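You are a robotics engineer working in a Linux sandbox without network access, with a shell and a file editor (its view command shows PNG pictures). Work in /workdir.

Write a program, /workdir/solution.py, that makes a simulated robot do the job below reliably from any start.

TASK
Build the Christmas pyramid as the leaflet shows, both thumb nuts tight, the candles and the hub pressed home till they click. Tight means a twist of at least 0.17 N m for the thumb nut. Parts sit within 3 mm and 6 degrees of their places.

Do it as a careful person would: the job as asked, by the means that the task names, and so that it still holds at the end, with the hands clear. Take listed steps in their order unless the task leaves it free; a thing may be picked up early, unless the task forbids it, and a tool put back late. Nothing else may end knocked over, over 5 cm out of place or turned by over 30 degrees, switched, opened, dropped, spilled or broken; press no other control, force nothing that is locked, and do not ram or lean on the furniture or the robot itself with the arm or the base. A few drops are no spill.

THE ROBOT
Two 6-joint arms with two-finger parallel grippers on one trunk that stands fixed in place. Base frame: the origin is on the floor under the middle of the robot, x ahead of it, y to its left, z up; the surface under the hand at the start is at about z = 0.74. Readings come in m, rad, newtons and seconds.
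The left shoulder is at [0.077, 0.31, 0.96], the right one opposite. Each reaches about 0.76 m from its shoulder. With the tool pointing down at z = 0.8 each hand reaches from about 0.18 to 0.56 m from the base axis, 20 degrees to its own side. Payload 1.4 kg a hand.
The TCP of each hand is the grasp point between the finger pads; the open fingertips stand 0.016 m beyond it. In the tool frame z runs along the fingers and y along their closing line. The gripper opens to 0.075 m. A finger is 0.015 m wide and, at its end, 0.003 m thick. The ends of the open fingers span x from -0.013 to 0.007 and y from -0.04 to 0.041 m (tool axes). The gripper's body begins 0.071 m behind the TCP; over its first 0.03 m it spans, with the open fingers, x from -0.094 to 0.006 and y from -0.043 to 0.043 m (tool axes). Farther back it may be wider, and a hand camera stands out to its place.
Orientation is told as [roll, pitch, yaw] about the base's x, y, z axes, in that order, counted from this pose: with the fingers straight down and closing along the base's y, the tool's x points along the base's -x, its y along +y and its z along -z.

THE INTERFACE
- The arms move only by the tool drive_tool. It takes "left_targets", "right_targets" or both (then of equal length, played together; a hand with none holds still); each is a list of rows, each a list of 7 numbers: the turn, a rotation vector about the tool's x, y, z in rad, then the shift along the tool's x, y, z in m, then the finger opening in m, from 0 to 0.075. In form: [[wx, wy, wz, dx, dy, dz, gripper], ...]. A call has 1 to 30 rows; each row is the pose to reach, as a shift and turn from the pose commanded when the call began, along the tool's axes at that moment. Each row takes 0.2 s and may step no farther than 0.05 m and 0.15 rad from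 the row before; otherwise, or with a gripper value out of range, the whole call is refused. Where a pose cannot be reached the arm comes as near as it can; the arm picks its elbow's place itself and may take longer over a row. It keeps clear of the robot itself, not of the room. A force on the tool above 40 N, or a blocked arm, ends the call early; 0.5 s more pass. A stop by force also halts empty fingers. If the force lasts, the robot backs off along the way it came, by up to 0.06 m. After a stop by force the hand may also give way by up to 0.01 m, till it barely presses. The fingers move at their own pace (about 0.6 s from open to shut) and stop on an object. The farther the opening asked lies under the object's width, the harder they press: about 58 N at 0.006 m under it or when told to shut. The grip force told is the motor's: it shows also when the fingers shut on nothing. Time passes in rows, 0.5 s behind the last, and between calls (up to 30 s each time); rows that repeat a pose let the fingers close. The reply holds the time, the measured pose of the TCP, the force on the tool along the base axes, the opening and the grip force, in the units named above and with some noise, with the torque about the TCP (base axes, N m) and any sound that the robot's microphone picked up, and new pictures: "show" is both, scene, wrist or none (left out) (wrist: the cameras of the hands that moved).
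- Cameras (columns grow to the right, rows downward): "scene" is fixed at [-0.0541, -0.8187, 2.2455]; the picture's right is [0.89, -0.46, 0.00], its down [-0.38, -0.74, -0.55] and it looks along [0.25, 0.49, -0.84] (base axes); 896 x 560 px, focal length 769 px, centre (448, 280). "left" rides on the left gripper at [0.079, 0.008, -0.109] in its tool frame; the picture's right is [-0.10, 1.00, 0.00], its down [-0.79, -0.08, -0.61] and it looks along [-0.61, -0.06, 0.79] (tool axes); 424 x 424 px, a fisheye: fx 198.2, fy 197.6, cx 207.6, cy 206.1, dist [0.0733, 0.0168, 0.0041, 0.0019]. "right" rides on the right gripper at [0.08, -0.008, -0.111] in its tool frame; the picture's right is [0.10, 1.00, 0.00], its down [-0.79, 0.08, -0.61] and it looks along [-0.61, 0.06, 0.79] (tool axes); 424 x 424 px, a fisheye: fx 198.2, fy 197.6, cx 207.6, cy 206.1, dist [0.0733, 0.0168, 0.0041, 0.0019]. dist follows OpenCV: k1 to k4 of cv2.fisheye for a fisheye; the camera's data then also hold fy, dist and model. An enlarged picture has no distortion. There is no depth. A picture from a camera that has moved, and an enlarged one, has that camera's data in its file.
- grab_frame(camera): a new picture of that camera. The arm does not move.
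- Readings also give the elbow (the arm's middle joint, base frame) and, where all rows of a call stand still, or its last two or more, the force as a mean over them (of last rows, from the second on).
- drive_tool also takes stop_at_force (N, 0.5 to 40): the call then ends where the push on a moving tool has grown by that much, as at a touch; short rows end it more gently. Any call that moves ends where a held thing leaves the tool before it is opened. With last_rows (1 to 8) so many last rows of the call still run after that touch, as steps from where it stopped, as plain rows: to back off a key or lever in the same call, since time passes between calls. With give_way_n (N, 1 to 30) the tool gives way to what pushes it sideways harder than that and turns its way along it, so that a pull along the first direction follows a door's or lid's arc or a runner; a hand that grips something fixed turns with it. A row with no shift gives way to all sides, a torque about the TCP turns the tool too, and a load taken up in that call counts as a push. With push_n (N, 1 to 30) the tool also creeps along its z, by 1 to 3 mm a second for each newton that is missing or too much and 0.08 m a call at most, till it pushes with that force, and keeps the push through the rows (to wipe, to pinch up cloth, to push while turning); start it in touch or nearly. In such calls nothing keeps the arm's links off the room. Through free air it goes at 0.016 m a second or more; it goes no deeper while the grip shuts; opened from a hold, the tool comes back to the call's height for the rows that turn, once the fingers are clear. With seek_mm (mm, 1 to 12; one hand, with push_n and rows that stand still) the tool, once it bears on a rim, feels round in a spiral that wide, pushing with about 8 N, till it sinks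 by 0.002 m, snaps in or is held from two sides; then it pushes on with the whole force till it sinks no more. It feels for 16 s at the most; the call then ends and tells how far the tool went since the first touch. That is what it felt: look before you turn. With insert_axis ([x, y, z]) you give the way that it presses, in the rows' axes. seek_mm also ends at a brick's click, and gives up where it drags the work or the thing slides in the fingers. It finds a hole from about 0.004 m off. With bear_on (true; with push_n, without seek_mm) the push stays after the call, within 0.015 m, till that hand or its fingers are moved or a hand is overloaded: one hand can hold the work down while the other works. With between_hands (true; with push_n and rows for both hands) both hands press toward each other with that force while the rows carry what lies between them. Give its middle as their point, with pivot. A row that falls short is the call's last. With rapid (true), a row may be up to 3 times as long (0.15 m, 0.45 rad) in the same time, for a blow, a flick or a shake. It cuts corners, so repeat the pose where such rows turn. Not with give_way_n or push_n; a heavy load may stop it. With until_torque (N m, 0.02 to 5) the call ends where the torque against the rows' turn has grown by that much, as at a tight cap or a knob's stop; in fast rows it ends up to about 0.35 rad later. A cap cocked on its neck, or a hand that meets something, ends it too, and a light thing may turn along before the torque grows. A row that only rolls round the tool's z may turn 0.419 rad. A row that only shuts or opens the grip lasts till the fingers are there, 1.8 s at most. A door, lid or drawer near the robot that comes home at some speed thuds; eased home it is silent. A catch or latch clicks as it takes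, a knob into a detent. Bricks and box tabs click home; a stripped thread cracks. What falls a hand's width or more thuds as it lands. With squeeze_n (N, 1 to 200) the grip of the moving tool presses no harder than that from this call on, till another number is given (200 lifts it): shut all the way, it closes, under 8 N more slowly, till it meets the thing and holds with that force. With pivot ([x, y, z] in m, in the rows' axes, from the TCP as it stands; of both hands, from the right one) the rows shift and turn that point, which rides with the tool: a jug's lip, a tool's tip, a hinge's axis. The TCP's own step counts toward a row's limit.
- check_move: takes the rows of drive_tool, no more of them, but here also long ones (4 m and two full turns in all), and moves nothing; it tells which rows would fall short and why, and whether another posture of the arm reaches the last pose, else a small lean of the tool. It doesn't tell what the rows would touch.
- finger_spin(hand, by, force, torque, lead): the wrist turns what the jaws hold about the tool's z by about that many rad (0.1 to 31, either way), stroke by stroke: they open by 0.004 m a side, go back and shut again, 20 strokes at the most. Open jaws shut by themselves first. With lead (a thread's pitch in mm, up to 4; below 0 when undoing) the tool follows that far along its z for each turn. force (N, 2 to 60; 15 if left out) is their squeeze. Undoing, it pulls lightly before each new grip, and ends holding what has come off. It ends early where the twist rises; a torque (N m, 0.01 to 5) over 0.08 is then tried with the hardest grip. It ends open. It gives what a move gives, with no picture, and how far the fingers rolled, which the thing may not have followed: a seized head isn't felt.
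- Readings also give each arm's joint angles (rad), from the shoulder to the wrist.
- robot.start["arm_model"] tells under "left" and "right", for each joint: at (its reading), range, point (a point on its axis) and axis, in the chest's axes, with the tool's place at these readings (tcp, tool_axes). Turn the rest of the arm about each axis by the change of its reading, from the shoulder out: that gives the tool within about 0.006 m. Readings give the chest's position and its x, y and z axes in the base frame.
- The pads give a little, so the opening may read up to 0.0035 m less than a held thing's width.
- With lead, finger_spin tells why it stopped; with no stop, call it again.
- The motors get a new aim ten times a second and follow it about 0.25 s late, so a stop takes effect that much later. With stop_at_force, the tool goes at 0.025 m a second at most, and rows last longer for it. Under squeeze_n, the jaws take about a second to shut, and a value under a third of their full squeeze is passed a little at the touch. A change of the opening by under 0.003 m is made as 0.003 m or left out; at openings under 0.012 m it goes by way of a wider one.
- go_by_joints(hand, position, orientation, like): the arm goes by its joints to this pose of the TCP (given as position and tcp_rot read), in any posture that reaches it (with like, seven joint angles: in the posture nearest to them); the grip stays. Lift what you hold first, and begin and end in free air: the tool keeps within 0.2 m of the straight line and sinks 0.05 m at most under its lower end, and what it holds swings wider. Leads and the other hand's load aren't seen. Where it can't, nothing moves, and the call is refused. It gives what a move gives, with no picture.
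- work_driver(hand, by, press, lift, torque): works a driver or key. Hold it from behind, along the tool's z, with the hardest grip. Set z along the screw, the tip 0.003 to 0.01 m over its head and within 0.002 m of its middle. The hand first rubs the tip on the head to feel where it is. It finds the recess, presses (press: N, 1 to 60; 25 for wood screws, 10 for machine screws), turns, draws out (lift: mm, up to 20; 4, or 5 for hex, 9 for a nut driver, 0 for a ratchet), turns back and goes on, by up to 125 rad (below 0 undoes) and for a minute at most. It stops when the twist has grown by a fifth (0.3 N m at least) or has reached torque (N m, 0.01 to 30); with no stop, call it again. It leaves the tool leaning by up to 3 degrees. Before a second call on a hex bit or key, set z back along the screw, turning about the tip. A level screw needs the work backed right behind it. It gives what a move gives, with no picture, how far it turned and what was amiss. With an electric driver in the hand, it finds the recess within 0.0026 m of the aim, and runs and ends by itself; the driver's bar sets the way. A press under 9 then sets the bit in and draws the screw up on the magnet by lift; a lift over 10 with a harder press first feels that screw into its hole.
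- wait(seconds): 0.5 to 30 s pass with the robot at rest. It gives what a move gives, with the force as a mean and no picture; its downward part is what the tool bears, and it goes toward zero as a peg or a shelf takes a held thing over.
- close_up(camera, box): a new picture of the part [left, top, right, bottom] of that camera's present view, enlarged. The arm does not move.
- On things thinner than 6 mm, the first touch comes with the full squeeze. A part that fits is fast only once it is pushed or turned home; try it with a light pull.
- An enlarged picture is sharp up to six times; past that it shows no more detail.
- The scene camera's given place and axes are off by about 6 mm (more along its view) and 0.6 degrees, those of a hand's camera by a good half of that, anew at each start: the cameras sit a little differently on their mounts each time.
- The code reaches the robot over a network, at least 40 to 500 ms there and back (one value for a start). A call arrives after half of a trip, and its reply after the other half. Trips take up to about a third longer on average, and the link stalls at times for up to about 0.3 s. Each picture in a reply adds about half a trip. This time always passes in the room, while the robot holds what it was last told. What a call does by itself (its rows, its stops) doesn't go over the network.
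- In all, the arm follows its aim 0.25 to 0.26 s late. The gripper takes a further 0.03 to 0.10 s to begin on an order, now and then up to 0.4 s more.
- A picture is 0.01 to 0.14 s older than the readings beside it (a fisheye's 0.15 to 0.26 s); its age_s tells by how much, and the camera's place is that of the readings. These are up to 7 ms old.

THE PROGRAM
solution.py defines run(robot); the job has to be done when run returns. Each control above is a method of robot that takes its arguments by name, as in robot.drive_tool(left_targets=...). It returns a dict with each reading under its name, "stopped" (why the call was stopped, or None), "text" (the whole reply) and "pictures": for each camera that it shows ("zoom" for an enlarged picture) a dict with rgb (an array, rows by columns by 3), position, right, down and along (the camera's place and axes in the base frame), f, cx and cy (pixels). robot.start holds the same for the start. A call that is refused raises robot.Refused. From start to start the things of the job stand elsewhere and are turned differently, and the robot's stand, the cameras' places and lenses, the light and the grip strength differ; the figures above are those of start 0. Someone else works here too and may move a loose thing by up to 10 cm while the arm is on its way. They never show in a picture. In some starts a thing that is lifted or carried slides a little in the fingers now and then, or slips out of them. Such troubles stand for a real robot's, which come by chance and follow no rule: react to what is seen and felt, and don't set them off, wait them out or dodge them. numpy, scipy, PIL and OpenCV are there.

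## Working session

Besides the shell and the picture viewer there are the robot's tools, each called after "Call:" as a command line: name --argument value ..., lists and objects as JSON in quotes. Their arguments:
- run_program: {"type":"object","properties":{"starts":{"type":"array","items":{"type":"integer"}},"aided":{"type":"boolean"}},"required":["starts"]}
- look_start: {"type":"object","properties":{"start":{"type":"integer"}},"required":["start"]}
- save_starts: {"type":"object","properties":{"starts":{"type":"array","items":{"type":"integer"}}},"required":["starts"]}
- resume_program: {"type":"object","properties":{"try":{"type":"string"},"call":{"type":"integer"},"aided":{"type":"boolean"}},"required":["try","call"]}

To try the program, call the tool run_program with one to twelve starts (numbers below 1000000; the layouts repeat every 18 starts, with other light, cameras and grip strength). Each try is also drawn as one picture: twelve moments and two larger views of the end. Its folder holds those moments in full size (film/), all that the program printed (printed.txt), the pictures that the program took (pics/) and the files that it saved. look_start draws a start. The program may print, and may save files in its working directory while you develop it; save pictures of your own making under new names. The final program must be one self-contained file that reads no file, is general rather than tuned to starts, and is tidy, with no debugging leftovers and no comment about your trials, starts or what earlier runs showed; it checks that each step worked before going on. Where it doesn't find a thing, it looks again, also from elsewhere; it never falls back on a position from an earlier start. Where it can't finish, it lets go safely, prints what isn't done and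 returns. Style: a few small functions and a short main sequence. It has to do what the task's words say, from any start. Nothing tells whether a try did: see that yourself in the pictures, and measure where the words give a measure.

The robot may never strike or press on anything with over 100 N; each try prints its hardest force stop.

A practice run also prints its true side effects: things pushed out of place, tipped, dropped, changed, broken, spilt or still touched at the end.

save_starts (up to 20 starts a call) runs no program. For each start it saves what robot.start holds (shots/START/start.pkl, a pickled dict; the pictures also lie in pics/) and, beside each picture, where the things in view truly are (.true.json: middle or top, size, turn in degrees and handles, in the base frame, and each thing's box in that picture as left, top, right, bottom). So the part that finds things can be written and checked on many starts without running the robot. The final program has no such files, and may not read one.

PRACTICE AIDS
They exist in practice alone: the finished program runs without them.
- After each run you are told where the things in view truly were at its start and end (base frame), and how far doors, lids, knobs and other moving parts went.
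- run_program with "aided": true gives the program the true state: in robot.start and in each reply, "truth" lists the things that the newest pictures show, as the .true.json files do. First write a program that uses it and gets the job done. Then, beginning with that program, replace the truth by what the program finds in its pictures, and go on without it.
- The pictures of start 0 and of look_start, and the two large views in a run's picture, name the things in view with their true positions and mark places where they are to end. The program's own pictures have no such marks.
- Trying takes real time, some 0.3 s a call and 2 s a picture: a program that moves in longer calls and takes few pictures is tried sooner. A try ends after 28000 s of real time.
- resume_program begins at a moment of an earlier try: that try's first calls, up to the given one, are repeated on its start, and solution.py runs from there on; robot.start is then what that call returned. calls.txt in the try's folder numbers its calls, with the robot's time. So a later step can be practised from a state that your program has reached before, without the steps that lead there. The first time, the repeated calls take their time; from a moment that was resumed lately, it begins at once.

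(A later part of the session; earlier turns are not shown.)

View /tmp/m.png

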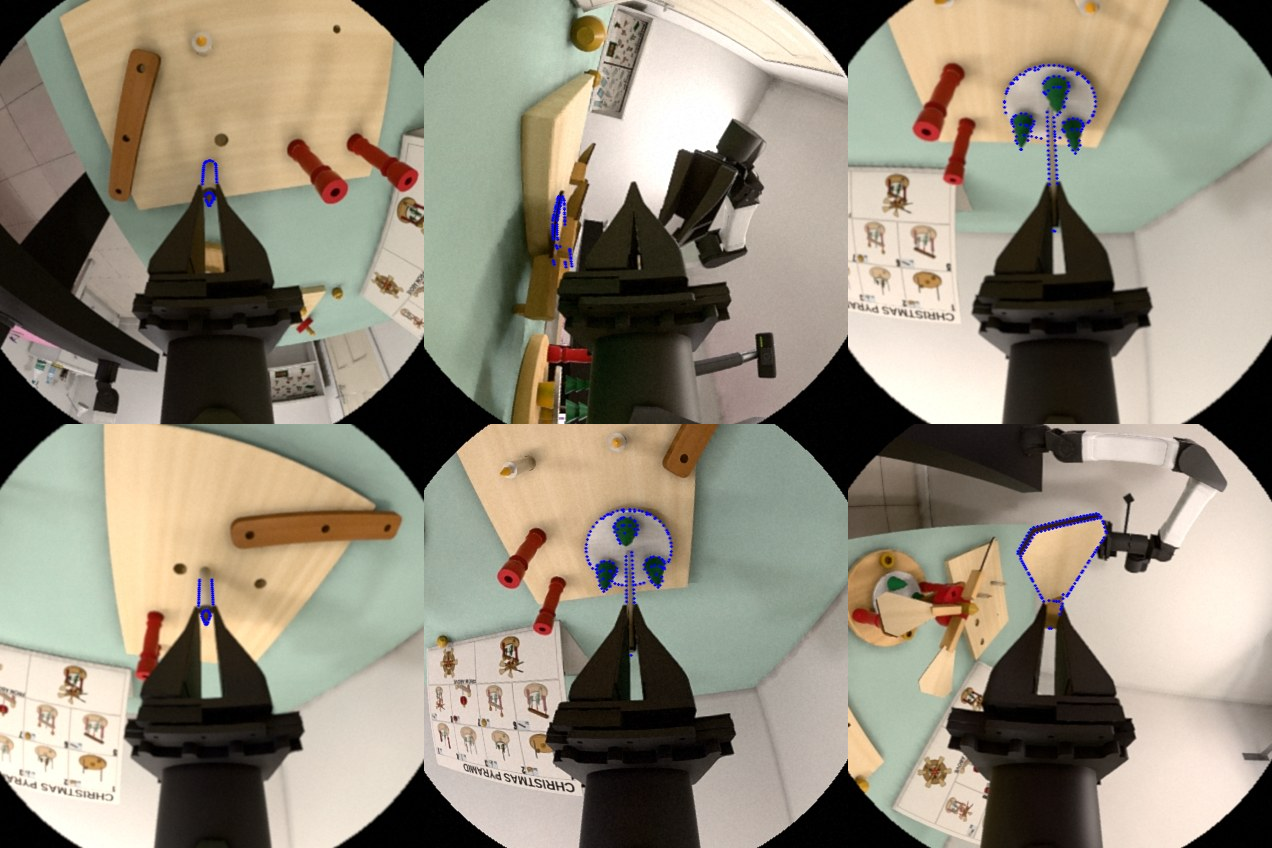

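```bash
cd /workdir/dev; wc -l p*.py; cat p10_work.py
```

```text
   117 p01_maths.py
   117 p02_shapes.py
    90 p03_parts.py
   131 p04_filter.py
   194 p05_vision.py
   326 p06_arm.py
   165 p07_world.py
   310 p08_finder.py
   155 p09_plan.py
   261 p10_work.py
    59 p11_regrasp.py
    89 p12_nuts.py
   155 p13_main.py
    43 pshapes.py
  2212 total


# ---------------------------------------------------------------- picking and putting

# How far (mm) beside the mark a part is aimed at each try: along the fingers' faces, and across them.
STRAYS = [(0, 0), (0, 0), (1.5, 0), (-1.5, 0), (3, 0), (-3, 0), (0, 1.5), (0, -1.5),
          *product((0.8, -0.8, 2.3, -2.3), (0.8, -0.8))]


class Step:
    """A step of the leaflet: the seats of one kind of part on its host, and how deep their holes are (mm)."""

    def __init__(self, world, kind, host, seats, depth, spindle=None):
        self.parts, self.kind, self.host, self.seats = world.all(kind), kind, host, seats
        self.depth, self.spindle, self.tries = depth * MM, spindle, 0
        self.rise = self.depth + (0.044 if spindle else 0.016)
        self.poses = np.array([seat @ symmetry for seat in seats for symmetry in SYMMETRIES[kind]])

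    @property
    def done(self):
        return all(part.fitted and (part.fast or self.kind != 'nut') for part in self.parts)

    def goals(self):
        """Every pose on the host that the next part may take."""
        taken = [part.local[:3, 3] for part in self.parts if part.fitted]
        return np.array([pose for pose in self.poses if all(norm(pose[:3, 3] - place) > 9 * MM for place in taken)])

    def judge(self, part):
        """Notes whether a part sits in a seat. Where a click is due, that alone tells."""
        local = inv(self.host.pose) @ part.pose
        goal = min(self.poses, key=lambda pose: stride(pose, local, 0.01, 0.2))
        x, y, z = (local - goal)[:3, 3] / MM
        sits = np.hypot(x, y) < 8 and -9 < z < 5 and norm(rotvec(inv(goal) @ local)) < 0.22
        part.fitted = part.fast or (sits and self.kind not in CLICKING)
        if np.hypot(x, y) < 30: dev_log('JUDGE', part.kind, dev_fmt(inv(goal) @ local), part.fitted)  #DEV
        part.attach(self.host if part.fitted else None)
        if part.fitted:
            doubt = spread((1.2, 1.2, 2 if self.kind in ('vane', 'bar') else 90), (0.5, 0.5, 0.5 + part.turned))
            part.tie(self.host.pose @ goal, doubt, self.host)


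def sees(world, arm, part):
    """Takes an enlarged picture of a part and of the work near it; tells what was found in it."""
    near = norm((part.middle - world.base.middle)[:2]) < 0.12
    parts = [other for other in world.parts if near and other.fitted and other is not part] + [part]
    points = np.vstack([other.cloud[::7] for other in parts])
    return world.see(arm.shoot(points[norm(points - part.middle, axis=1) < part.shape.radius + 0.06]), parts)


def look(world, arm, part):
    found = sees(world, arm, part)
    if part not in found and not (part.fitted and found):
        raise Trouble(f'the {part.kind} is not seen where it should be')


def inspect(world, part):
    """Looks at a nut or a vane closely from two sides, since from afar it looks much the same either way up."""
    arm, views = world.nearer_arm(part), []
    park(world, arm.twin)
    heading, room = bearing(part.middle - arm.linkage.shoulder), Room(world, arm)
    for eye, side in zip(world.eyes, (-1, 1)):
        poses = [backed(tool_pose(part.middle, 0, pitch, heading) @ turn(Z * side * spin), distance)
                 for pitch, spin, distance in product(radians(range(-60, 16, 15)), (1.0, 1.4), (0.06, 0.08))]
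        k = easiest(room, poses, 0.075, 0.015, 0)[1]
        if k is not None:
            travel(world, arm, poses[k], 0.075, rest=2)
            views += station(arm, eye, [arm.box_round(np.vstack(part.cloud[::20, None] + 0.012 * BALL))])
    if part.kind == 'vane':
        guesses = [part.pose, part.pose @ turn(pi * X, 0.01 * Z)]
    else:
        guesses = [turn(swing(part.pose[:3, 2], way), part.middle) @ part.pose for way in BALL]
    if views:
        accept(world, views, part, *best_match(world, views, part, guesses))
    for view in views: dev_views(world, view, [part], [part])  #DEV
    if not part.known:
        raise Trouble(f'the {part.kind} is not where it was')


def settle_in_pads(part, grasp):
    """Where a part comes to lie in the tool's frame when the pads close on it."""
    pinch = apply(part.local @ grasp.pose, (0.016 - grasp.depth) * Z)
    if part.kind in ('vane', 'bar'):
        straighten = swing((part.local @ grasp.pose)[:3, 1], Y)
    else:
        axis = part.local[:3, 2]
        straighten = swing(axis, axis * (1, 0, 1)) if abs(axis[1]) < 0.4 else 0 * axis
    part.local = shift(-pinch[1] * Y) @ turn(straighten, pinch) @ part.local
    part.loosen(spread((1, 1, 1.5), (0.5, 0.3, 0.5)), part.parent.pose @ shift(pinch))


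def reach_round(world, arm, part, grasp):
    """Brings the open fingers round a part, by sight."""
    travel(world, arm, backed(part.pose @ grasp.pose, grasp.clear), grasp.wide)
    arm.grasp = grasp
    for distance in (0.014, 0):
        look(world, arm, part)
        arm.slide(backed(part.pose @ grasp.pose, distance), pace=7 * MM)
    dev_log('grasp error', dev_fmt(inv(part.pose @ grasp.pose) @ arm.pose))  #DEV


def pinches(arm, force=40):
    """Shuts the fingers and tells whether they hold something of the right width."""
    arm.grip(0, squeeze_n=force)
    return abs(arm.width - arm.grasp.width + MM) < 3.5 * MM


def close_on(world, arm, part, grasp):
    reach_round(world, arm, part, grasp)
    if not pinches(arm):
        raise Trouble(f'the {part.kind} is not in the fingers')


def take(arm, part):
    part.attach(arm.hand)
    settle_in_pads(part, arm.grasp)
    arm.held = part


def lift(arm, step):
    """Raises the held part till it is clear of the hole or the pin that it may be on."""
    offsets = (step.host.pose @ step.seats - arm.held.pose)[:, :3, 3]
    heights = offsets[norm(offsets[:, :2], axis=1) < 0.012, 2] + step.rise
    arm.slide(raised(arm.pose, max([0.03, *heights])), pace=7 * MM)


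def pick(world, arm, part, grasp, step):
    park(world, arm.twin)
    close_on(world, arm, part, grasp)
    take(arm, part)
    lift(arm, step)
    look(world, arm, part)
    dev_log('in hand', dev_fmt(part.local @ grasp.pose))  #DEV


def let_go(arm, parent=None):
    """Opens the fingers and backs the hand away."""
    if arm.held:
        arm.held.attach(parent)
    arm.held = None
    arm.grip(max(arm.grasp.ajar, arm.opening))
    arm.slide(backed(arm.pose, arm.grasp.clear), pace=8 * MM)
    arm.grasp = None


def as_held(arm):
    return arm.grasp.at(inv(arm.held.local))


def pecks(world, arm, step, goal, body, point):
    """Lowers the held part lightly on a hole, aiming anew by sight; pauses whenever the part seems to have gone in."""
    def over(height):
        place = apply(body.pose, point) + stray + height * MM * Z
        return frame((step.host.pose @ goal)[:3, :3], place) @ inv(part.local)

    def sunk():
        return (apply(body.pose, point)[2] - part.pose[2, 3]) / MM

    part, across = arm.held, unit(arm.pose[:3, 1] * (1, 1, 0))
    for stray in STRAYS @ np.array([np.cross(across, Z), across]) * MM:
        arm.slide(over(5), pace=5 * MM, free=False)
        look(world, arm, part)
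        dev_log('hover', (part.pose[:3, 3] - apply(body.pose, point)) * 1000)  #DEV
        arm.slide(over(2.5), over(-8), pace=2.6 * MM, free=False)
        dev_log('PECK', part.kind, '%.1f' % (norm(stray) * 1000), (part.pose[:3, 3] - apply(body.pose, point)) * 1000)  #DEV
        if 1 < sunk() < 5:
            arm.bear(3)
            look(world, arm, part)
            dev_log('  nudged', (part.pose[:3, 3] - apply(body.pose, point)) * 1000)  #DEV
        if sunk() > 4:
            yield
    raise Trouble(f'the {part.kind} does not go in')


def goes_down(world, arm, step, goal):
    """Lowers the held part to its seat by stages; tells whether it has followed or is stuck near the mouth."""
    def height():
        return (part.pose - step.host.pose @ goal)[2, 3]

    part = arm.held
    for stage in (0.088, 0.012, -0.002):
        if height() > max(stage + 3 * MM, MM):
            arm.slide(raised(step.host.pose @ goal @ inv(part.local), stage), pace=6 * MM, free=False)
            look(world, arm, part)
            dev_log('lowered', dev_fmt(inv(step.host.pose @ goal) @ part.pose))  #DEV
            if height() > max(stage + 6.5 * MM, step.depth - 0.02) and part.kind not in CLICKING:
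                dev_log('STUCK')  #DEV
                return False
    return True


def press_home(world, arm):
    part = arm.held
    for force in PRESSES:
        if not part.fast:
            arm.bear(force)
            arm.bear(0)
            look(world, arm, part)
            dev_log('pressed', force, part.fast)  #DEV
    if not part.fast:
        raise Trouble(f'the {part.kind} does not click')


def leave(world, arm, step):
    """Lets go of a part in its seat and looks whether it sits there."""
    part = arm.held
    part.fitted, part.turned = True, 0
    let_go(arm, step.host)
    part.loosen(spread(1, (0.5, 0.5, 1)))
    seen = part in sees(world, arm, part)
    step.judge(part)
    dev_log('LEFT', part.kind, seen, part.fast)  #DEV
    if not (part.fast or (seen and part.fitted)):
        raise Trouble(f'the {part.kind} is not seen in its seat')


def put(world, arm, step, goal):
    part = arm.held
    dev_log('put', part.kind, (step.host.pose @ goal @ inv(part.local))[:3, :3].T.ravel())  #DEV
    travel(world, arm, raised(step.host.pose @ goal @ inv(part.local), step.rise))
    look(world, arm, part)
    if step.spindle:
        next(pecks(world, arm, step, goal, step.spindle, 0.139 * Z))
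    for _ in pecks(world, arm, step, goal, step.host, goal[:3, 3] + step.depth * Z):
        if goes_down(world, arm, step, goal):
            break
    if part.kind in CLICKING:
        press_home(world, arm)
    leave(world, arm, step)


def clear_spot(world):
    """A free place on the table where each hand can get straight over the rod on its side."""
    base = world.base
    spots = np.array(list(product(np.arange(0.33, 0.56, 0.004), np.arange(-0.12, 0.12, 0.004))))
    spots = spots[world.inside(spots) > 0.09]
    others = [part for part in world.known() if part is not base]
    ways = np.linspace(spots, base.middle[:2], 6)[:-2]
    room = cKDTree(np.vstack([part.cloud[:, :2] for part in others])).query(ways)[0].min(0)
    elbow_room = cKDTree([part.middle[:2] for part in others]).query(spots)[0]
    reach = norm(np.abs(spots) - (0.06, -0.238), axis=1)
    cost = (np.maximum(reach, 0.4) + 0.1 * norm(spots - (0.36, -0.02), axis=1)
            + 0.3 * np.maximum(0.18 - elbow_room, 0) + 9 * np.maximum(0.088 - room, 0))
    return shift((*spots[cost.argmin()], TABLE))


def bring_base(world, step):
    """Slides the base by a candle cup to where both hands can work on it."""
    base = world.base
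    spot = world.spot.local = world.spot.local if base.load else clear_spot(world)
    for _ in range(3 * (step.tries < 5)):
        if stride(base.pose, spot, 0.012, 0.12) > 1 + 2 * bool(base.load):
            arm, grasp = plan_pick(world, base, step)
            park(world, arm.twin)
            close_on(world, arm, base, grasp)
            way = np.array([blend(base.pose, spot, share) for share in (0, 0.25, 0.5, 0.75, 1)])
            arm.slide(*raised(way @ inv(base.pose) @ arm.pose, MM), pace=8 * MM, free=False)
            base.put(spot, spread((0.05, 0.05, 8), (6, 6, 0.1)))
            let_go(arm)
            look(world, arm, base)
            dev_log('BASE', dev_fmt(inv(spot) @ base.pose), base.pose[:3, 3] * 1000)  #DEV
    base.fitted = True
```

```bash
cd /workdir/dev; cat p11_regrasp.py p13_main.py
```

```text
# ---------------------------------------------------------------- handing over, turning the rotor

def hand_over(world, giver, step):
    """Passes the held part to the other hand, in a grasp that suits its seat better."""
    part, taker = giver.held, giver.twin
    for _, grasp in islice(relays(giver, as_held(giver), rated_grasps(world, taker, part, step)), 12):
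        pose = meeting_pose(world, giver, grasp)
        if pose is not None:
            break
    else:
        raise Trouble(f'the {part.kind} cannot be handed over')
    dev_log('HAND OVER', dev_fmt(grasp.pose))  #DEV
    travel(world, giver, pose)
    look(world, giver, part)
    close_on(world, taker, part, grasp)
    take(taker, part)
    giver.held = None
    let_go(giver)
    look(world, taker, part)
    dev_log('in hand', dev_fmt(part.local @ grasp.pose))  #DEV
    park(world, giver)


def swing_rotor(world, arm, step, angle):
    """Turns the rotor with the fingers forked loosely round one of its vanes."""
    def turns():
        return np.array([turn(Z * angle * share, step.host.middle) for share in np.linspace(0, 1, 7)])

    turntable, room = step.host.parent, Room(world, arm, [])
    options = [(pick_cost(room, vane, grasp)[0] + grasp.cost + arm.awkwardness(turns() @ vane.pose @ grasp.pose).max(),
                vane, grasp) for vane in step.parts if vane.fitted for grasp in grasps('vane') if grasp.cost < 0.55]
    cost, vane, grasp = min(options, key=first)
    dev_log('SWING', degrees(angle), cost)  #DEV
    if cost == np.inf:
        return False
    park(world, arm.twin)
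    reach_round(world, arm, vane, grasp)
    arm.grip(grasp.width + 3.5 * MM)
    arm.slide(*turns()[1:] @ arm.pose, pace=6 * MM)
    turntable.local = turntable.local @ turn(Z * angle)
    turntable.loosen(spread((0, 0, 6), 0))
    let_go(arm)
    look(world, arm, vane)
    return True


def turn_rotor(world, arm, step):
    """Turns the rotor till a free socket faces an arm."""
    for _ in range(8):
        facing = arm.linkage.shoulder - step.host.middle
        angle = min([bearing(facing @ (step.host.pose @ goal)[:3, :3]) for goal in step.goals()], key=abs)
        dev_log('rotor', degrees(angle))  #DEV
        if abs(angle) < radians(33):
            return
        angle = np.sign(angle) * min(abs(angle) - radians(12), radians(60))
        if not any(swing_rotor(world, hand, step, angle * share) for share in (1, 0.5) for hand in (arm, arm.twin)):
            return


# ---------------------------------------------------------------- the job

def leaflet_steps(world):
    def at(*place):
        return shift(np.array(place) * MM)

    base, turntable, hub = world.base, world.all('turntable')[0], world.all('hub')[0]
    return [Step(world, 'base', world.spot, [at(0, 0, 0)], 0),
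            Step(world, 'turntable', base, [at(0, 0, 18)], 10),
            Step(world, 'candle', base, [at(x, 0, 18.5) for x in (62, -62)], 10.2),
            Step(world, 'column', base, [at(0, y, 58.6) for y in (62, -62)], 108.4),
            Step(world, 'bar', base, [at(0, 0, 106.6) @ turn(Z * pi / 2)], 22.4, spindle=turntable),
            Step(world, 'nut', base, [at(0, y, 117.6) for y in (62, -62)], 6.4),
            Step(world, 'hub', turntable, [at(0, 0, 122)], 12),
            Step(world, 'vane', hub, [spin @ at(19, 0, 17.6) for spin in SPINS[::4]], 11)]


def add_part(world, step, part):
    """Takes a loose part to a free seat, from hand to hand if it lies the wrong way."""
    if part.kind == 'vane':
        turn_rotor(world, world.nearer_arm(part), step)
    if part.kind in ('nut', 'vane'):
        inspect(world, part)
    arm, grasp = plan_pick(world, part, step)
    pick(world, arm, part, grasp, step)
    for _ in range(4):
        cost, goal = put_cost(Room(world, arm), step, as_held(arm))
        dev_log('put cost', cost)  #DEV
        if cost < np.inf:
            return put(world, arm, step, goal)
        hand_over(world, arm, step)
        arm = arm.twin
    raise Trouble(f'no grasp brings the {part.kind} to its place')


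def advance(world, step):
    """Does the next piece of a step. After a setback another part comes first."""
    slack = [part for part in step.parts if part.fitted and not part.fast and part.kind == 'nut']
    loose = sorted([part for part in step.parts if part.known and not part.fitted], key=lambda part: (
        part.kind == 'vane' and part.pose[2, 2] > 0, norm(part.middle - world.base.middle)))
    if not world.base.known or not slack + loose:
        raise Trouble(f'a {step.kind if world.base.known else "base"} is not found')
    if step.kind == 'base':
        bring_base(world, step)
    elif slack:
        screw_on(world, slack[0])
    else:
        add_part(world, step, loose[step.tries % len(loose)])


def free_spots(world, arm):
    """Level places on the table or a board, in easy reach and far from other things."""
    spots = np.mgrid[0.25:0.6:0.02, -0.56:0.57:0.02, 0:1].reshape(3, -1).T
    spots[:, 2] = world.floor(spots)
    uneven = np.any([world.floor(spots + 0.045 * way) != spots[:, 2] for way in BALL], axis=0)
    things = np.vstack([part.cloud[:, :2] for part in world.known() if part is not arm.held and part.kind != 'board'])
    room = np.minimum(cKDTree(things).query(spots[:, :2])[0], world.inside(spots) - 0.03).clip(None, 0.08)
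    reach = norm((spots - arm.linkage.shoulder)[:, :2], axis=1)
    cost = uneven + 0.2 * np.abs(reach - 0.36) + 0.3 * np.maximum(np.abs(spots[:, 1]), 0.34) - room
    return spots[np.argsort(cost)[:8]]


def set_down(world, arm):
    """Lays the held part on a free spot: upright if the arm can, else with its top towards the robot."""
    part, room, spots = arm.held, Room(world, arm), free_spots(world, arm)
    for attitude, limit in (inv(part.local), 1), (arm.pose, 0.1), (arm.pose, 1), (frame(DOWN), 1):
        cloud = apply(attitude @ part.local, part.shape.cloud)
        foot = shift(-np.r_[cloud[:, :2].mean(0), cloud[:, 2].min() - MM])
        poses = np.array([shift(spot) @ spin @ foot @ attitude for spot in spots for spin in SPINS])
        poses = poses[(poses @ part.local)[:, :2, 2] @ unit((spots[0] - arm.linkage.shoulder)[:2]) <= limit]
        k = easiest(room, poses, arm.grasp.ajar, arm.grasp.clear, 0.04)[1]
        if k is not None:
            dev_log('SET DOWN', part.kind, limit, (poses[k] @ part.local)[:3].T.ravel())  #DEV
            travel(world, arm, raised(poses[k], 0.04))
            arm.slide(poses[k], pace=6 * MM, free=False)
            return let_go(arm)
    raise Trouble(f'there is no place to lay the {part.kind} down')


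def find_in_hand(world, arm):
    """Looks how far the held part has slid down between the fingers."""
    def lower(drop):
        part.local = inv(arm.pose) @ raised(part.pose, -drop)
        part.unsettle(0.7)

    def match(drop):
        with world.belief.on_trial():
            lower(drop)
            return Fit(world, part, view).share - 2 * drop

    part, view = arm.held, arm.shoot()
    dev_log('IN HAND', np.array([match(drop) for drop in np.arange(0, 0.07, 0.005)]))  #DEV
    lower(max(np.arange(0, 0.07, 0.005), key=match))
    world.see(view, [part])


def clear_hands(world, step):
    """Frees both hands, lays down what they still hold and parks them."""
    for arm in world.arms:
        if arm.held and arm.held.fast:
            leave(world, arm, step)
        if arm.held and not pinches(arm):
            arm.held.forget()
            arm.held = None
        if arm.grasp and not arm.held:
            let_go(arm)
    for arm in world.arms:
        if arm.held:
            find_in_hand(world, arm)
            lift(arm, step)
            set_down(world, arm)
    for arm in sorted(world.arms, key=lambda arm: -arm.pose[2, 3]):
        park(world, arm)


def review(world, steps, step):
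    """Frees the hands, looks all round and tells whether everything is done."""
    if DEV.pop('skip', 0): return False  #DEV
    clear_hands(world, step)
    take_stock(world, step)
    for each in steps[1:]:
        for part in each.parts:
            if part.known and not part.fitted:
                each.judge(part)
    dev_save(world, 'stock')  #DEV
    return all(each.done for each in steps)


def run(robot):
    robot = Counter(robot)  #DEV
    world = World(robot)
    if 'RESUME' in globals(): world = dev_load(RESUME, robot)  #DEV
    steps = leaflet_steps(world)
    step = steps[0]
    while step.tries < 7 + len(step.parts):
        if step.tries > 4: break  #DEV
        try:
            if review(world, steps, step):
                break
            for step in steps:
                while not step.done:
                    advance(world, step)
                    dev_save(world, step.kind)  #DEV
        except Exception as trouble:
            print(f'Setback: {trouble}.')
            dev_log('TROUBLE', trouble, '' if isinstance(trouble, (Trouble, robot.Refused)) else __import__('traceback').format_exc())  #DEV
            for arm in world.arms:
                arm.mishaps += [arm.pose] * bool(arm.grasp)
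        step.tries += 1
    with suppress(Trouble, robot.Refused):
        clear_hands(world, step)
    undone = [step.kind for step in steps if not step.done]
    print('Not done: ' + ', '.join(undone) if undone else 'The pyramid is built.')
```

```bash
cd /workdir/dev; cat p06_arm.py p07_world.py
```

```text
# ---------------------------------------------------------------- the arms

DOWN = np.diag([-1.0, 1, -1])
JOINT_PLACES = np.array([[0.06, 0, 0], [0.08, 0, 0], [0.08, 0, 0.264], [0.325, 0, 0.324], [0.325, 0, 0.25],
                         [0.325, 0, 0.2147]])
JOINT_ZERO = np.array([0, 0, pi / 2, pi / 2, pi / 2, 0])
JOINT_LOW = np.array([-1.5, -1.0, 0.45, -1.536, 0.035, -2.059])
JOINT_HIGH = np.array([1.5, 2.06, 3.05, 1.536, 3.107, 2.059])
STIFFNESS = np.array([80.0, 80, 80, 10, 10, 10])
DRAW_IN = np.array([0, -0.49, 1, -0.51, 0, 0])   # bends the elbow, keeping the tool's bearing and pitch
LIFT = np.array([0, -0.25, -0.6, 0.5, 0, 0])
MOST_LEAD = 0.118
BALL = unit([corner for corner in product((-1, 0, 1), repeat=3) if any(corner)])


def tool_pose(position, roll=0, pitch=0, yaw=0):
    return frame(Rotation.from_euler('xyz', (roll, pitch, yaw)).as_matrix() @ DOWN, position)


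class Linkage(Body):
    """An arm's joints. Its estimates: each joint's offset, sag under weight and play, and the shoulder's shift."""

    def __init__(self, belief, side, chest):
        guess = np.r_[np.zeros(6), 0, 2, 1.5, 10, 10, 0, 2, 0, 0, 0, 1.5, 1.2, 0, 0, 0] * 1e-3
        doubt = np.r_[15, 15, 15, 35, 35, 35, 0, 1, 1, 6, 8, 0, 1, 0.6, 0.6, 1, 1.5, 1.5, 2, 2, 2] * 1e-3
        super().__init__(belief, guess, doubt)
        self.side, self.shoulder = side, chest + 0.3 * side * Y
        self.axes = np.array([-side * Z, Y, Y, Y, side * X, side * Z])
        self.cached = None, None

    def stepped(self, local, change):
        return local + change

    def chain(self, joints):
        """The tool's pose, and a point on each joint's axis with its direction."""
        pose, places, axes = shift(self.shoulder), [], []
        for place, axis, angle in zip(JOINT_PLACES, self.axes, joints - JOINT_ZERO):
            places.append(apply(pose, place))
            axes.append(pose[:3, :3] @ axis)
            pose = pose @ turn(axis * angle, place)
        return pose @ frame(DOWN, (0.281, 0, 0.0837)), np.array(places), np.array(axes)

    def solve(self, poses):
        """The joints for poses of the tool; where one is too far, the elbow comes out straight."""
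        x, y, z = ((poses @ (-0.044, 0, -0.1663, 1))[..., :3] - self.shoulder - JOINT_PLACES[0]).T
        heading, (ahead, left, top) = np.arctan2(y, x), (poses[..., :3, :3] @ DOWN).T.swapaxes(0, 1)
        ahead, left = cos(heading) * ahead + sin(heading) * left, cos(heading) * left - sin(heading) * ahead
        pitch, roll, spin = np.arctan2(ahead[2], top[2]), -np.arcsin(left[2].clip(-1, 1)), np.arctan2(*left[:2])
        out, up = np.hypot(x, y) - 0.02 + 0.074 * sin(pitch), z + 0.074 * cos(pitch)
        upper, fore = 0.264, np.hypot(0.245, 0.06)
        bend = np.arccos(np.clip((out ** 2 + up ** 2 - upper ** 2 - fore ** 2) / (2 * upper * fore), -1, 1))
        lean = np.arctan2(out, up) - np.arctan2(fore * sin(bend), upper + fore * cos(bend))
        elbow = bend + np.arctan2(0.06, 0.245)
        return np.array([-self.side * heading, lean, elbow, pitch + pi - lean - elbow,
                         pi / 2 + self.side * roll, self.side * spin]).T

    def bends(self, joints, play):
        """How much each estimate turns each joint."""
        tool, places, axes = self.chain(joints)
        middles = [*((places[1:3] + places[2:4]) / 2), places[3], places[4], apply(tool, (-0.044, 0, -0.1))]
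        weights = -9.81 * np.outer([1.0, 0.9, 0.4, 0.45, 0.8], Z)
        load = [np.cross(middles[max(j - 1, 0):] - places[j], weights[max(j - 1, 0):]).sum(0) @ axes[j]
                for j in range(6)]
        return np.hstack([np.eye(6), np.diag(load), -np.diag(play)])

    def read(self, joints, reading, play):
        self.joints, self.reading, self.play = joints, reading, play
        self.bending, self.cached = self.bends(joints, play), (None, None)
        self.remainder = inv(self.chain(joints)[0]) @ reading

    def bent(self):
        if self.cached[0] is not self.local:
            self.cached = self.local, self.chain(self.joints + self.bending @ self.local[:18])
        return self.cached[1]

    @property
    def pose(self):
        return shift(self.local[18:]) @ self.bent()[0] @ self.remainder

    def twist(self):
        _, places, axes = self.bent()
        twist = np.zeros((6, len(self.belief.cov)))
        twist[:, self.slot] = np.c_[np.c_[axes, np.cross(places, axes)].T @ self.bending, np.eye(6)[:, 3:]]
        return twist

    def reading_for(self, true, play=np.zeros(6)):
        return true - self.bends(true, play) @ self.local[:18]


def slack_after(state, steps, gap):
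    """Which side of its gap each joint lies on after each step."""
    states = []
    for step in steps:
        state = np.clip(state + step / gap, -1, 1)
        states.append(state)
    return np.array(states)


class Arm:
    def __init__(self, robot, belief, name):
        self.robot, self.name, self.side = robot, name, 1 if name == 'left' else -1
        self.linkage = Linkage(belief, self.side, np.array(robot.start['chest position']))
        self.hand = Body(belief, np.eye(4), spread(0.2, 0.8), self.linkage)
        self.linkage.read(*self.posture(robot.start), np.zeros(6))
        self.held = self.grasp = self.twin = None
        self.mishaps = []
        self.note(robot.start)
        self.aim, self.sure, self.opening = self.linkage.reading, False, min(self.width, 0.075)
        self.lag, self.droop = np.array([4.4, 12, 9, 9, 10, 7]) * 1e-3, np.array([0, -2, 0, 0, 0, 0]) * 1e-3
        picture = robot.start['pictures'][name]
        axes = Rotation.from_matrix(np.c_[picture['right'], picture['down'], picture['along']]).as_matrix()
        self.camera = Body(belief, inv(self.aim) @ frame(axes, picture['position']), spread(0.4, 3), self.hand)
        self.lens, self.white = View(picture), 0
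        self.fingers = [Part(belief, 'finger', finger_shape(side).done()) for side in (-1, 1)]
        self.palm, self.casing = palm_shape(self.side).done(), lens_shape(self.side).done()
        self.place_fingers()

    @property
    def pose(self):
        return self.hand.pose

    @property
    def joints(self):
        return self.solve(self.pose)

    @property
    def motors(self):
        return self.linkage.solve(self.linkage.reading)

    def solve(self, pose):
        return self.linkage.solve(shift(-self.linkage.local[18:]) @ pose @ inv(self.hand.local))

    def pose_at(self, joints):
        return shift(self.linkage.local[18:]) @ self.linkage.chain(joints)[0] @ self.hand.local

    def motors_at(self, poses):
        return self.solve(poses) - self.linkage.bending @ self.linkage.local[:18]

    def awkwardness(self, poses):
        """A cost for poses of the tool, which grows near the joints' limits and as the elbow gets straight."""
        motors = self.motors_at(poses)
        leeway = np.minimum(motors - JOINT_LOW, JOINT_HIGH - motors).min(-1)
        cost = (3 * np.maximum(0.23 - leeway, 0) + 1.2 * np.maximum(1.45 - motors[..., 2], 0)
                + 0.1 * np.abs(motors[..., 5]) + 0.2 * np.abs(motors[..., 4] - pi / 2))
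        return np.where(leeway > 0.03, cost, np.inf)

    def misgiving(self, poses):
        """A cost for poses of the tool like those in which something has gone wrong."""
        scale = np.array([0.3, 0.3, 0.3, 0.06])
        return sum(np.exp(-np.square((poses - mishap) / scale).sum((1, 2))) for mishap in self.mishaps)

    def trunk_gap(self, motors, opening):
        """How much nearer the hand may be told to come to the robot's own trunk and shoulders."""
        x, y, z = np.abs(apply(self.linkage.chain(motors)[0], self.skin(opening))).T
        trunk = norm(np.maximum([x - 0.15, y - 0.44, z - 0.845], 0), axis=0) - 0.035
        shoulders = norm([x - 0.06, y - 0.3, np.maximum(z - 0.98, 0)], axis=0) - 0.1
        return min(trunk.min(), shoulders.min())

    def posture(self, reply):
        joints = np.delete(reply[self.name + '_joint angles'], 2)
        told = tool_pose(reply[self.name + '_position'], *reply[self.name + '_tcp_rot'])
        return joints, frame(blend(told, self.linkage.chain(joints)[0], 0.5)[:3, :3], told[:3, 3])

    def note(self, reply):
        self.width = reply[self.name + '_gripper_width']
        self.torque = reply[self.name + '_wrist_torque'][2]
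        if self.held and self.held.kind in CLICKING:
            self.held.fast |= 'snap' in reply['text'] or 'click' in reply['text']

    def place_fingers(self):
        for side, finger in zip((-1, 1), self.fingers):
            finger.put(shift(side * self.width / 2 * Y), spread(0.05, (0.1, 0.3, 0.1)), self.hand)

    def moved(self, reply, path=()):
        """Takes in the readings after a move along a path of joint angles."""
        joints, reading = self.posture(reply)
        steps = np.diff([self.motors, *path, self.linkage.solve(reading)], axis=0)
        self.linkage.read(joints, reading, slack_after(self.linkage.play, steps, 0.003)[-1])
        kept = np.exp(-norm(steps.sum(0)) / 0.5)
        self.hand.local = blend(np.eye(4), self.hand.local, kept)
        self.hand.fade(kept)
        self.hand.loosen(np.hypot(np.sqrt(1 - kept ** 2) * spread(0.2, 0.8), spread(0.06, 0.15)))
        self.note(reply)
        self.place_fingers()

    def drive(self, aims, path=(), **options):
        """Tells the arm some joint angles, one for each row. It goes on if a hand that carries nothing lost touch."""
        poses, aims = [self.aim], np.array([self.linkage.solve(self.aim), *aims])
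        aims = np.clip(aims + np.maximum(JOINT_LOW[2] - aims[:, 2:3], 0) * DRAW_IN, JOINT_LOW, JOINT_HIGH)
        for last, joints in zip(aims, aims[1:]):
            count = int(1.05 * stride(poses[-1], self.linkage.chain(joints)[0], 0.05, 0.15)) + 1
            poses += [self.linkage.chain(between)[0] for between in np.linspace(last, joints, count + 1)[1:]]
        for start in range(1, len(poses), 30):
            rows = [[*map(float, twist_of(inv(self.aim) @ pose)), float(self.opening)] for pose in poses[start:][:30]]
            reply = self.robot.drive_tool(**{self.name + '_targets': rows}, **options)
            self.aim = poses[start:][:30][-1]
            self.note(reply)
            dev_call(self, poses, options, reply)  #DEV
            if reply['stopped'] or 'out of reach' in reply['text']:
                self.interrupted(reply)
                self.twin.interrupted(reply)
                idle = [arm for arm in (self, self.twin) if not arm.held]
                if any(f'{arm.name} hand): the held thing' in reply['text'] for arm in idle):
                    return self.drive(aims[norm(aims - self.motors, axis=1).argmin():], **options)
                raise Trouble(f'the {self.name} hand was stopped: {reply["stopped"] or "out of reach"}')
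        self.moved(reply, path)
        return reply

    def interrupted(self, reply):
        self.moved(reply)
        self.hand.loosen(spread(0.3, 1))
        self.aim, self.sure = self.linkage.reading, False

    def pin_aim(self):
        """Rows count from the pose last told, so after a stop that pose is told anew."""
        angles = Rotation.from_matrix(self.aim[:3, :3] @ DOWN).as_euler('xyz')
        with suppress(self.robot.Refused):
            reply = self.robot.go_by_joints(hand=self.name, position=self.aim[:3, 3].tolist(),
                                            orientation=angles.tolist())
            dev_call(self, [self.aim], dict(pin=1), reply)  #DEV
            self.moved(reply)
            self.sure = not reply['stopped']

    @property
    def lead(self):
        return self.linkage.solve(self.aim) - self.motors

    def follow(self, path, rest=0, free=True, **options):
        """Drives along true joint angles, leading each motor by the lag of its friction, which it learns."""
        steps = np.diff([self.joints, *path], axis=0)
        plays = slack_after(self.linkage.play, steps, 0.003)
        motors = np.array([self.linkage.reading_for(*state) for state in zip(path, plays)])
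        sides = slack_after(np.clip((self.lead - self.droop) / self.lag, -1, 1), steps, 0.0015)
        aims = motors + self.droop + sides * self.lag
        reply = self.drive([*aims, *aims[-1:].repeat(rest, 0)], motors[:-2], **options)
        miss = self.lead - self.droop - sides[-1] * self.lag
        dev_log('     miss', (miss * 1000).round(0), sides[-1].round(1), (self.pose - self.pose_at(path[-1]))[:3, 3] * 1000)  #DEV
        if free and self.sure:
            telling = (np.abs(slack_after(np.zeros(6), steps, 0.012)[-1]) == 1) * np.clip(miss, -0.008, 0.008)
            self.lag = np.maximum(self.lag + 0.1 * telling * sides[-1], 0.002)
            self.droop = self.droop + 0.1 * telling
        return reply

    def lead_for(self, force, pose, at):
        """How far the soft joints must be led for a point in the tool's axes to push straight down."""
        _, places, axes = self.linkage.chain(self.solve(pose))
        lead = np.cross(axes, apply(pose, at) - places) @ (-force * Z) / STIFFNESS
        return self.droop + lead + np.clip(lead, -self.lag, self.lag)

    def can_bear(self, force, pose, at):
        """The arm counts as blocked where it is told a pose too far from the one that it is in."""
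        lead = self.lead_for(force, pose, at)
        return (norm((self.pose_at(self.solve(pose) + lead) - pose)[:3, 3]) < MOST_LEAD
                and self.trunk_gap(self.motors_at(pose) + lead, 0) > 5 * MM)

    def bear(self, force):
        """Pushes the held part straight down."""
        start = self.linkage.solve(self.aim)
        end = self.motors + self.lead_for(force, self.pose, self.held.local[:3, 3])
        self.drive([*np.linspace(start, end, int(np.abs(end - start).max() / 0.035) + 3)[1:], end])

    def slide(self, *poses, pace=10 * MM, **options):
        """Moves the tool along straight lines."""
        path = []
        for a, b in zip([self.pose, *poses], poses):
            count = int(stride(a, b, pace, 0.07)) + 2
            path += [self.solve(blend(a, b, share)) for share in np.linspace(0, 1, count + 1)[1:]]
        return self.follow(path, **options)

    def sweep(self, corners, **options):
        """Moves by the joints through some postures, starting and ending gently."""
        corners = np.array([self.joints, *corners])
        fine = np.vstack([np.linspace(a, b, 12, endpoint=False) for a, b in zip(corners, corners[1:])] + [corners[-1]])
        poses = [self.pose_at(joints) for joints in fine]
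        rows = np.cumsum([0] + [stride(a, b, 0.03, 0.1) + 1e-6 for a, b in zip(poses, poses[1:])])
        speeds = np.r_[0.4, np.ones(int(rows[-1])), 0.6, 0.25]
        marks = np.cumsum(speeds) / speeds.sum() * rows[-1]
        return self.follow(np.transpose([np.interp(marks, rows, joint) for joint in fine.T]), **options)

    def grip(self, opening, **options):
        """Eases the arm where it is, and moves the fingers till they are there or hold something."""
        self.opening = np.clip(opening, 0, 0.075)
        for _ in range(3):
            reply = self.drive([self.motors + self.droop], **options)
            if abs(self.width - self.opening) < 3 * MM or reply[self.name + '_gripper_force'] > 10:
                break

    def rest(self):
        self.note(self.robot.wait(seconds=0.5))
        self.place_fingers()

    def solids(self):
        return [(self.palm, self.pose)] + [finger.solid for finger in self.fingers]

    def balls(self, joints):
        """Middles of balls that hold the links from the elbow to the wrist."""
        _, places, axes = self.linkage.chain(joints)
        return np.vstack([np.linspace(places[2], places[3], 7),
                          np.linspace(places[4], places[4] + 0.06 * self.side * axes[4], 3)])

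    def skin(self, opening):
        """Points over the hand in the tool's axes."""
        fingers = [finger.shape.cloud + side * opening / 2 * Y for side, finger in zip((-1, 1), self.fingers)]
        return np.vstack([*fingers, self.palm.cloud, self.casing.cloud])

    def box_round(self, points):
        """The square of the camera's picture that holds some points."""
        pixels = self.lens.project(apply(inv(self.camera.pose), points))
        side = int(np.clip(np.ptp(pixels, axis=0).max() + 16, 72, 280))
        corner = np.clip((pixels.min(0) + pixels.max(0) - side) / 2, 2, self.lens.size - side - 2).astype(int)
        return [*corner.tolist(), *(corner + side).tolist()]

    def picture(self, box=None):
        if box is None:
            return self.robot.grab_frame(camera=self.name)['pictures'][self.name]
        return self.robot.close_up(camera=self.name, box=box)['pictures']['zoom']

    def shoot(self, points=None):
        """A new view of the camera, enlarged round some points if they are given."""
        return View(self.picture(None if points is None else self.box_round(points)), self.camera, self.white)

    def obstacle(self, pose):
        balls = self.balls(self.solve(pose))[:, None] + 0.055 * BALL
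        return np.vstack([apply(pose, self.skin(self.width)), balls.reshape(-1, 3)])


# ---------------------------------------------------------------- the world

GOOD_FIT = 0.55

# Where the left hand looks from, the right one opposite: x, y, z, and roll, pitch, yaw in degrees.
SURVEY = np.array([[0.30, 0.27, 0.99, 0, 0, 0], [0.38, 0.22, 0.98, 0, -5, 65], [0.44, 0.26, 0.99, 0, -12, 0],
                   [0.50, 0.26, 0.98, 10, -12, -75], [0.39, 0.08, 0.98, 0, -12, -20], [0.33, 0.25, 0.98, 0, 0, -70]])
TILES = None, [78, 56, 208, 186], [208, 56, 338, 186]


class World:
    def __init__(self, robot):
        self.robot, self.belief = robot, Belief()
        self.arms = self.left, self.right = [Arm(robot, self.belief, name) for name in ('left', 'right')]
        self.left.twin, self.right.twin = self.right, self.left
        self.parts = [Part(self.belief, kind) for kind, count in KIT.items() for _ in range(count)]
        self.base, self.rim = self.all('base')[0], None
        self.spot, *self.eyes = [Body(self.belief, np.eye(4), np.zeros(6)) for _ in range(1 + 2 * len(SURVEY))]

    def all(self, kind):
        return [part for part in self.parts if part.kind == kind]

    def missing(self, kind):
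        return [part for part in self.all(kind) if not part.known]

    def known(self):
        return [part for part in self.parts if part.known]

    def solids(self, view):
        """All that may hide things in a view; in an older view the hand has been masked out instead."""
        hands = self.left.solids() + self.right.solids() if view.camera.parent else []
        return [part.solid for part in self.known()] + hands

    def nearer_arm(self, part):
        return self.left if part.middle[1] > self.base.middle[1] else self.right

    def inside(self, points):
        """How far points lie inside the table's edge."""
        return -(points[..., :2] @ self.rim[:, :2].T + self.rim[:, 2]).max(-1)

    def floor(self, points):
        """The height of the table or the board under each point."""
        over = [(np.abs(apply(inv(board.pose), points)[:, :2]) < (0.14, 0.105)).all(1) for board in self.all('board')]
        return np.where(np.any(over, axis=0), BOARD_TOP, TABLE)

    def sunk(self, kind, pose):
        """How deep each point of a loose part would lie in the table or a board, but for those that go in holes."""
        cloud = SHAPES[kind].cloud
        points = apply(pose, cloud[cloud[:, 2] > -0.5 * MM] if kind == 'vane' else cloud)
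        return (self.floor(points) - points[:, 2]) * (kind in ('bar', 'nut', 'hub', 'vane') or abs(pose[2, 2]) < 0.9)

    def track(self, view, part):
        """Fits a part as if it had stayed and, where that is poor, as if it had moved; keeps a good fit."""
        fit, cov = Fit(self, part, view), self.belief.cov.copy()
        for scale, good in ((1, 0.8), (3, GOOD_FIT)):
            if part.kind != 'finger' and fit.share < good and fit.expected > 20:
                kept, self.belief.cov = self.belief.cov, cov.copy()
                part.unsettle(scale)
                loose = Fit(self, part, view)
                if (loose.share > max(fit.share + 0.05 + 4 / fit.expected, GOOD_FIT + 0.03 * scale)
                        and loose.count > 0.6 * fit.expected):
                    fit = loose
                    DEV['fits'].append(f'MOVED{scale}')  #DEV
                else:
                    self.belief.cov = kept
        dev_fit(self, fit)  #DEV
        if fit.share > GOOD_FIT:
            fit.keep()
        return fit.share > GOOD_FIT - 0.1 * (part in (self.left.held, self.right.held))

    def see(self, view, parts):
        """Fits parts to a view, one after the other; tells which of them were found there."""
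        found = [part for part in parts if self.track(view, part)]
        dev_views(self, view, parts, found)  #DEV
        return found


class Room:
    """What one arm must keep clear of, as things stand now."""

    def __init__(self, world, arm, other_poses=None, but=None):
        self.arm, self.floor, self.skins, other = arm, world.floor, {}, arm.twin
        clouds = [part.cloud for part in world.known() if part not in (arm.held, but)]
        clouds += [other.obstacle(pose) for pose in ([other.pose] if other_poses is None else other_poses)]
        self.tree = cKDTree(np.vstack(clouds), balanced_tree=False)
        self.load = apply(arm.held.local, arm.held.shape.cloud[::3]) if arm.held else None

    def distances(self, points):
        nearest = self.tree.query(points, distance_upper_bound=0.025)[0]
        return np.min([nearest, points[:, 2] - self.floor(points) + MM, points[:, 0] - 0.11], axis=0).clip(None, 0.025)

    def gap(self, pose, opening, loaded=False, care=1):
        """The arm's least distance from things beyond a margin, which grows away from the fingertips."""
        if opening not in self.skins:
            skin = self.arm.skin(opening)
            self.skins[opening] = skin, np.clip(0.07 * norm(skin * (1, 0, 1) - 0.016 * Z, axis=1) + 2 * MM, 0, 0.011)
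        skin, margin = self.skins[opening]
        gaps = [self.distances(apply(pose, skin)) - care * margin,
                self.arm.trunk_gap(self.arm.motors_at(pose), opening) - care * 0.011,
                self.tree.query(self.arm.balls(self.arm.solve(pose)), distance_upper_bound=0.08)[0] - 0.05]
        if loaded and self.load is not None:
            gaps.append(self.distances(apply(pose, self.load)) - 3 * MM)
        return min(gap.min() for gap in gaps)

    def passable(self, corners, opening, end_gaps):
        """Whether a way by the joints is free; more room is asked for away from its ends."""
        corners = np.array(corners)
        way = np.vstack([np.linspace(a, b, int(np.abs(b - a) @ (25, 25, 20, 14, 12, 7)) + 3)[1:]
                         for a, b in zip(corners, corners[1:])])[:-1]
        for joints in way[RANDOM.permutation(len(way))]:
            wanted = min(0.012, *(gap - MM + 0.02 * norm(joints - end) for gap, end in zip(end_gaps, corners[[0, -1]])))
            if self.gap(self.arm.pose_at(joints), opening, True) < wanted:
                return False
        return True


def get_clear(room, arm):
    """Takes a hand that is all but touching something a little way to where it has most room."""
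    def ease(pose):
        gaps = [room.gap(blend(arm.pose, pose, share), arm.width, True) for share in (0.25, 0.6, 1)]
        return sum(gaps) - 2 * MM * min(arm.awkwardness(pose), 5)

    if room.gap(arm.pose, arm.width, True) < 0:
        dev_log('GET CLEAR', arm.name, room.gap(arm.pose, arm.width, True))  #DEV
        arm.slide(max([shift(0.02 * way) @ arm.pose for way in BALL], key=ease), pace=6 * MM, free=False)


def detours(arm, pose):
    """Postures to pass on the way to a pose: none, then ever higher ones, then ones that back off from the ends."""
    yield np.zeros((0, 6))
    for height in range(1, 7):
        yield arm.solve(np.array([arm.pose, pose])) + 0.12 * height * LIFT
    for size in np.linspace(0.3, 1.3, 150):
        ends = [backed(end, size * RANDOM.uniform(0, 0.1)) for end in (arm.pose, pose)]
        away, near = [arm.solve(shift(size * RANDOM.normal(0.05 * Z, 0.035)) @ end) for end in ends]
        yield [away, *([away, near] + RANDOM.uniform(0, 0.7) * LIFT + RANDOM.normal(0, 0.12 * size, (2, 6))), near]


def travel(world, arm, pose, opening=None, rest=1):
    """Takes the hand to a pose by a free way, with its fingers going to an opening."""
    room, opening = Room(world, arm), arm.opening if opening is None else opening
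    if opening < arm.opening - 0.02:
        arm.grip(opening)
    get_clear(room, arm)
    if not arm.sure:
        arm.pin_aim()
    widest = max(arm.width, opening)
    end_gaps = [min(room.gap(at, widest, True), 4 * MM) for at in (arm.pose, pose)]
    attempt = -1  #DEV
    for vias in detours(arm, pose):
        attempt += 1  #DEV
        corners = [*np.clip(vias, JOINT_LOW + 0.08, JOINT_HIGH - 0.08), arm.solve(pose)]
        if room.passable([arm.joints, *corners], widest, end_gaps):
            dev_log('travel', arm.name, attempt, np.array(end_gaps) * 1000)  #DEV
            arm.opening = opening
            return arm.sweep(corners, rest=rest)
    raise Trouble(f'the {arm.name} hand has no free way')


def park(world, arm):
    pose = tool_pose((0.26, 0.42 * arm.side, 0.99), yaw=0.5 * arm.side)
    if norm(arm.pose[:3, 3] - pose[:3, 3]) > 0.03:
        travel(world, arm, pose)
```

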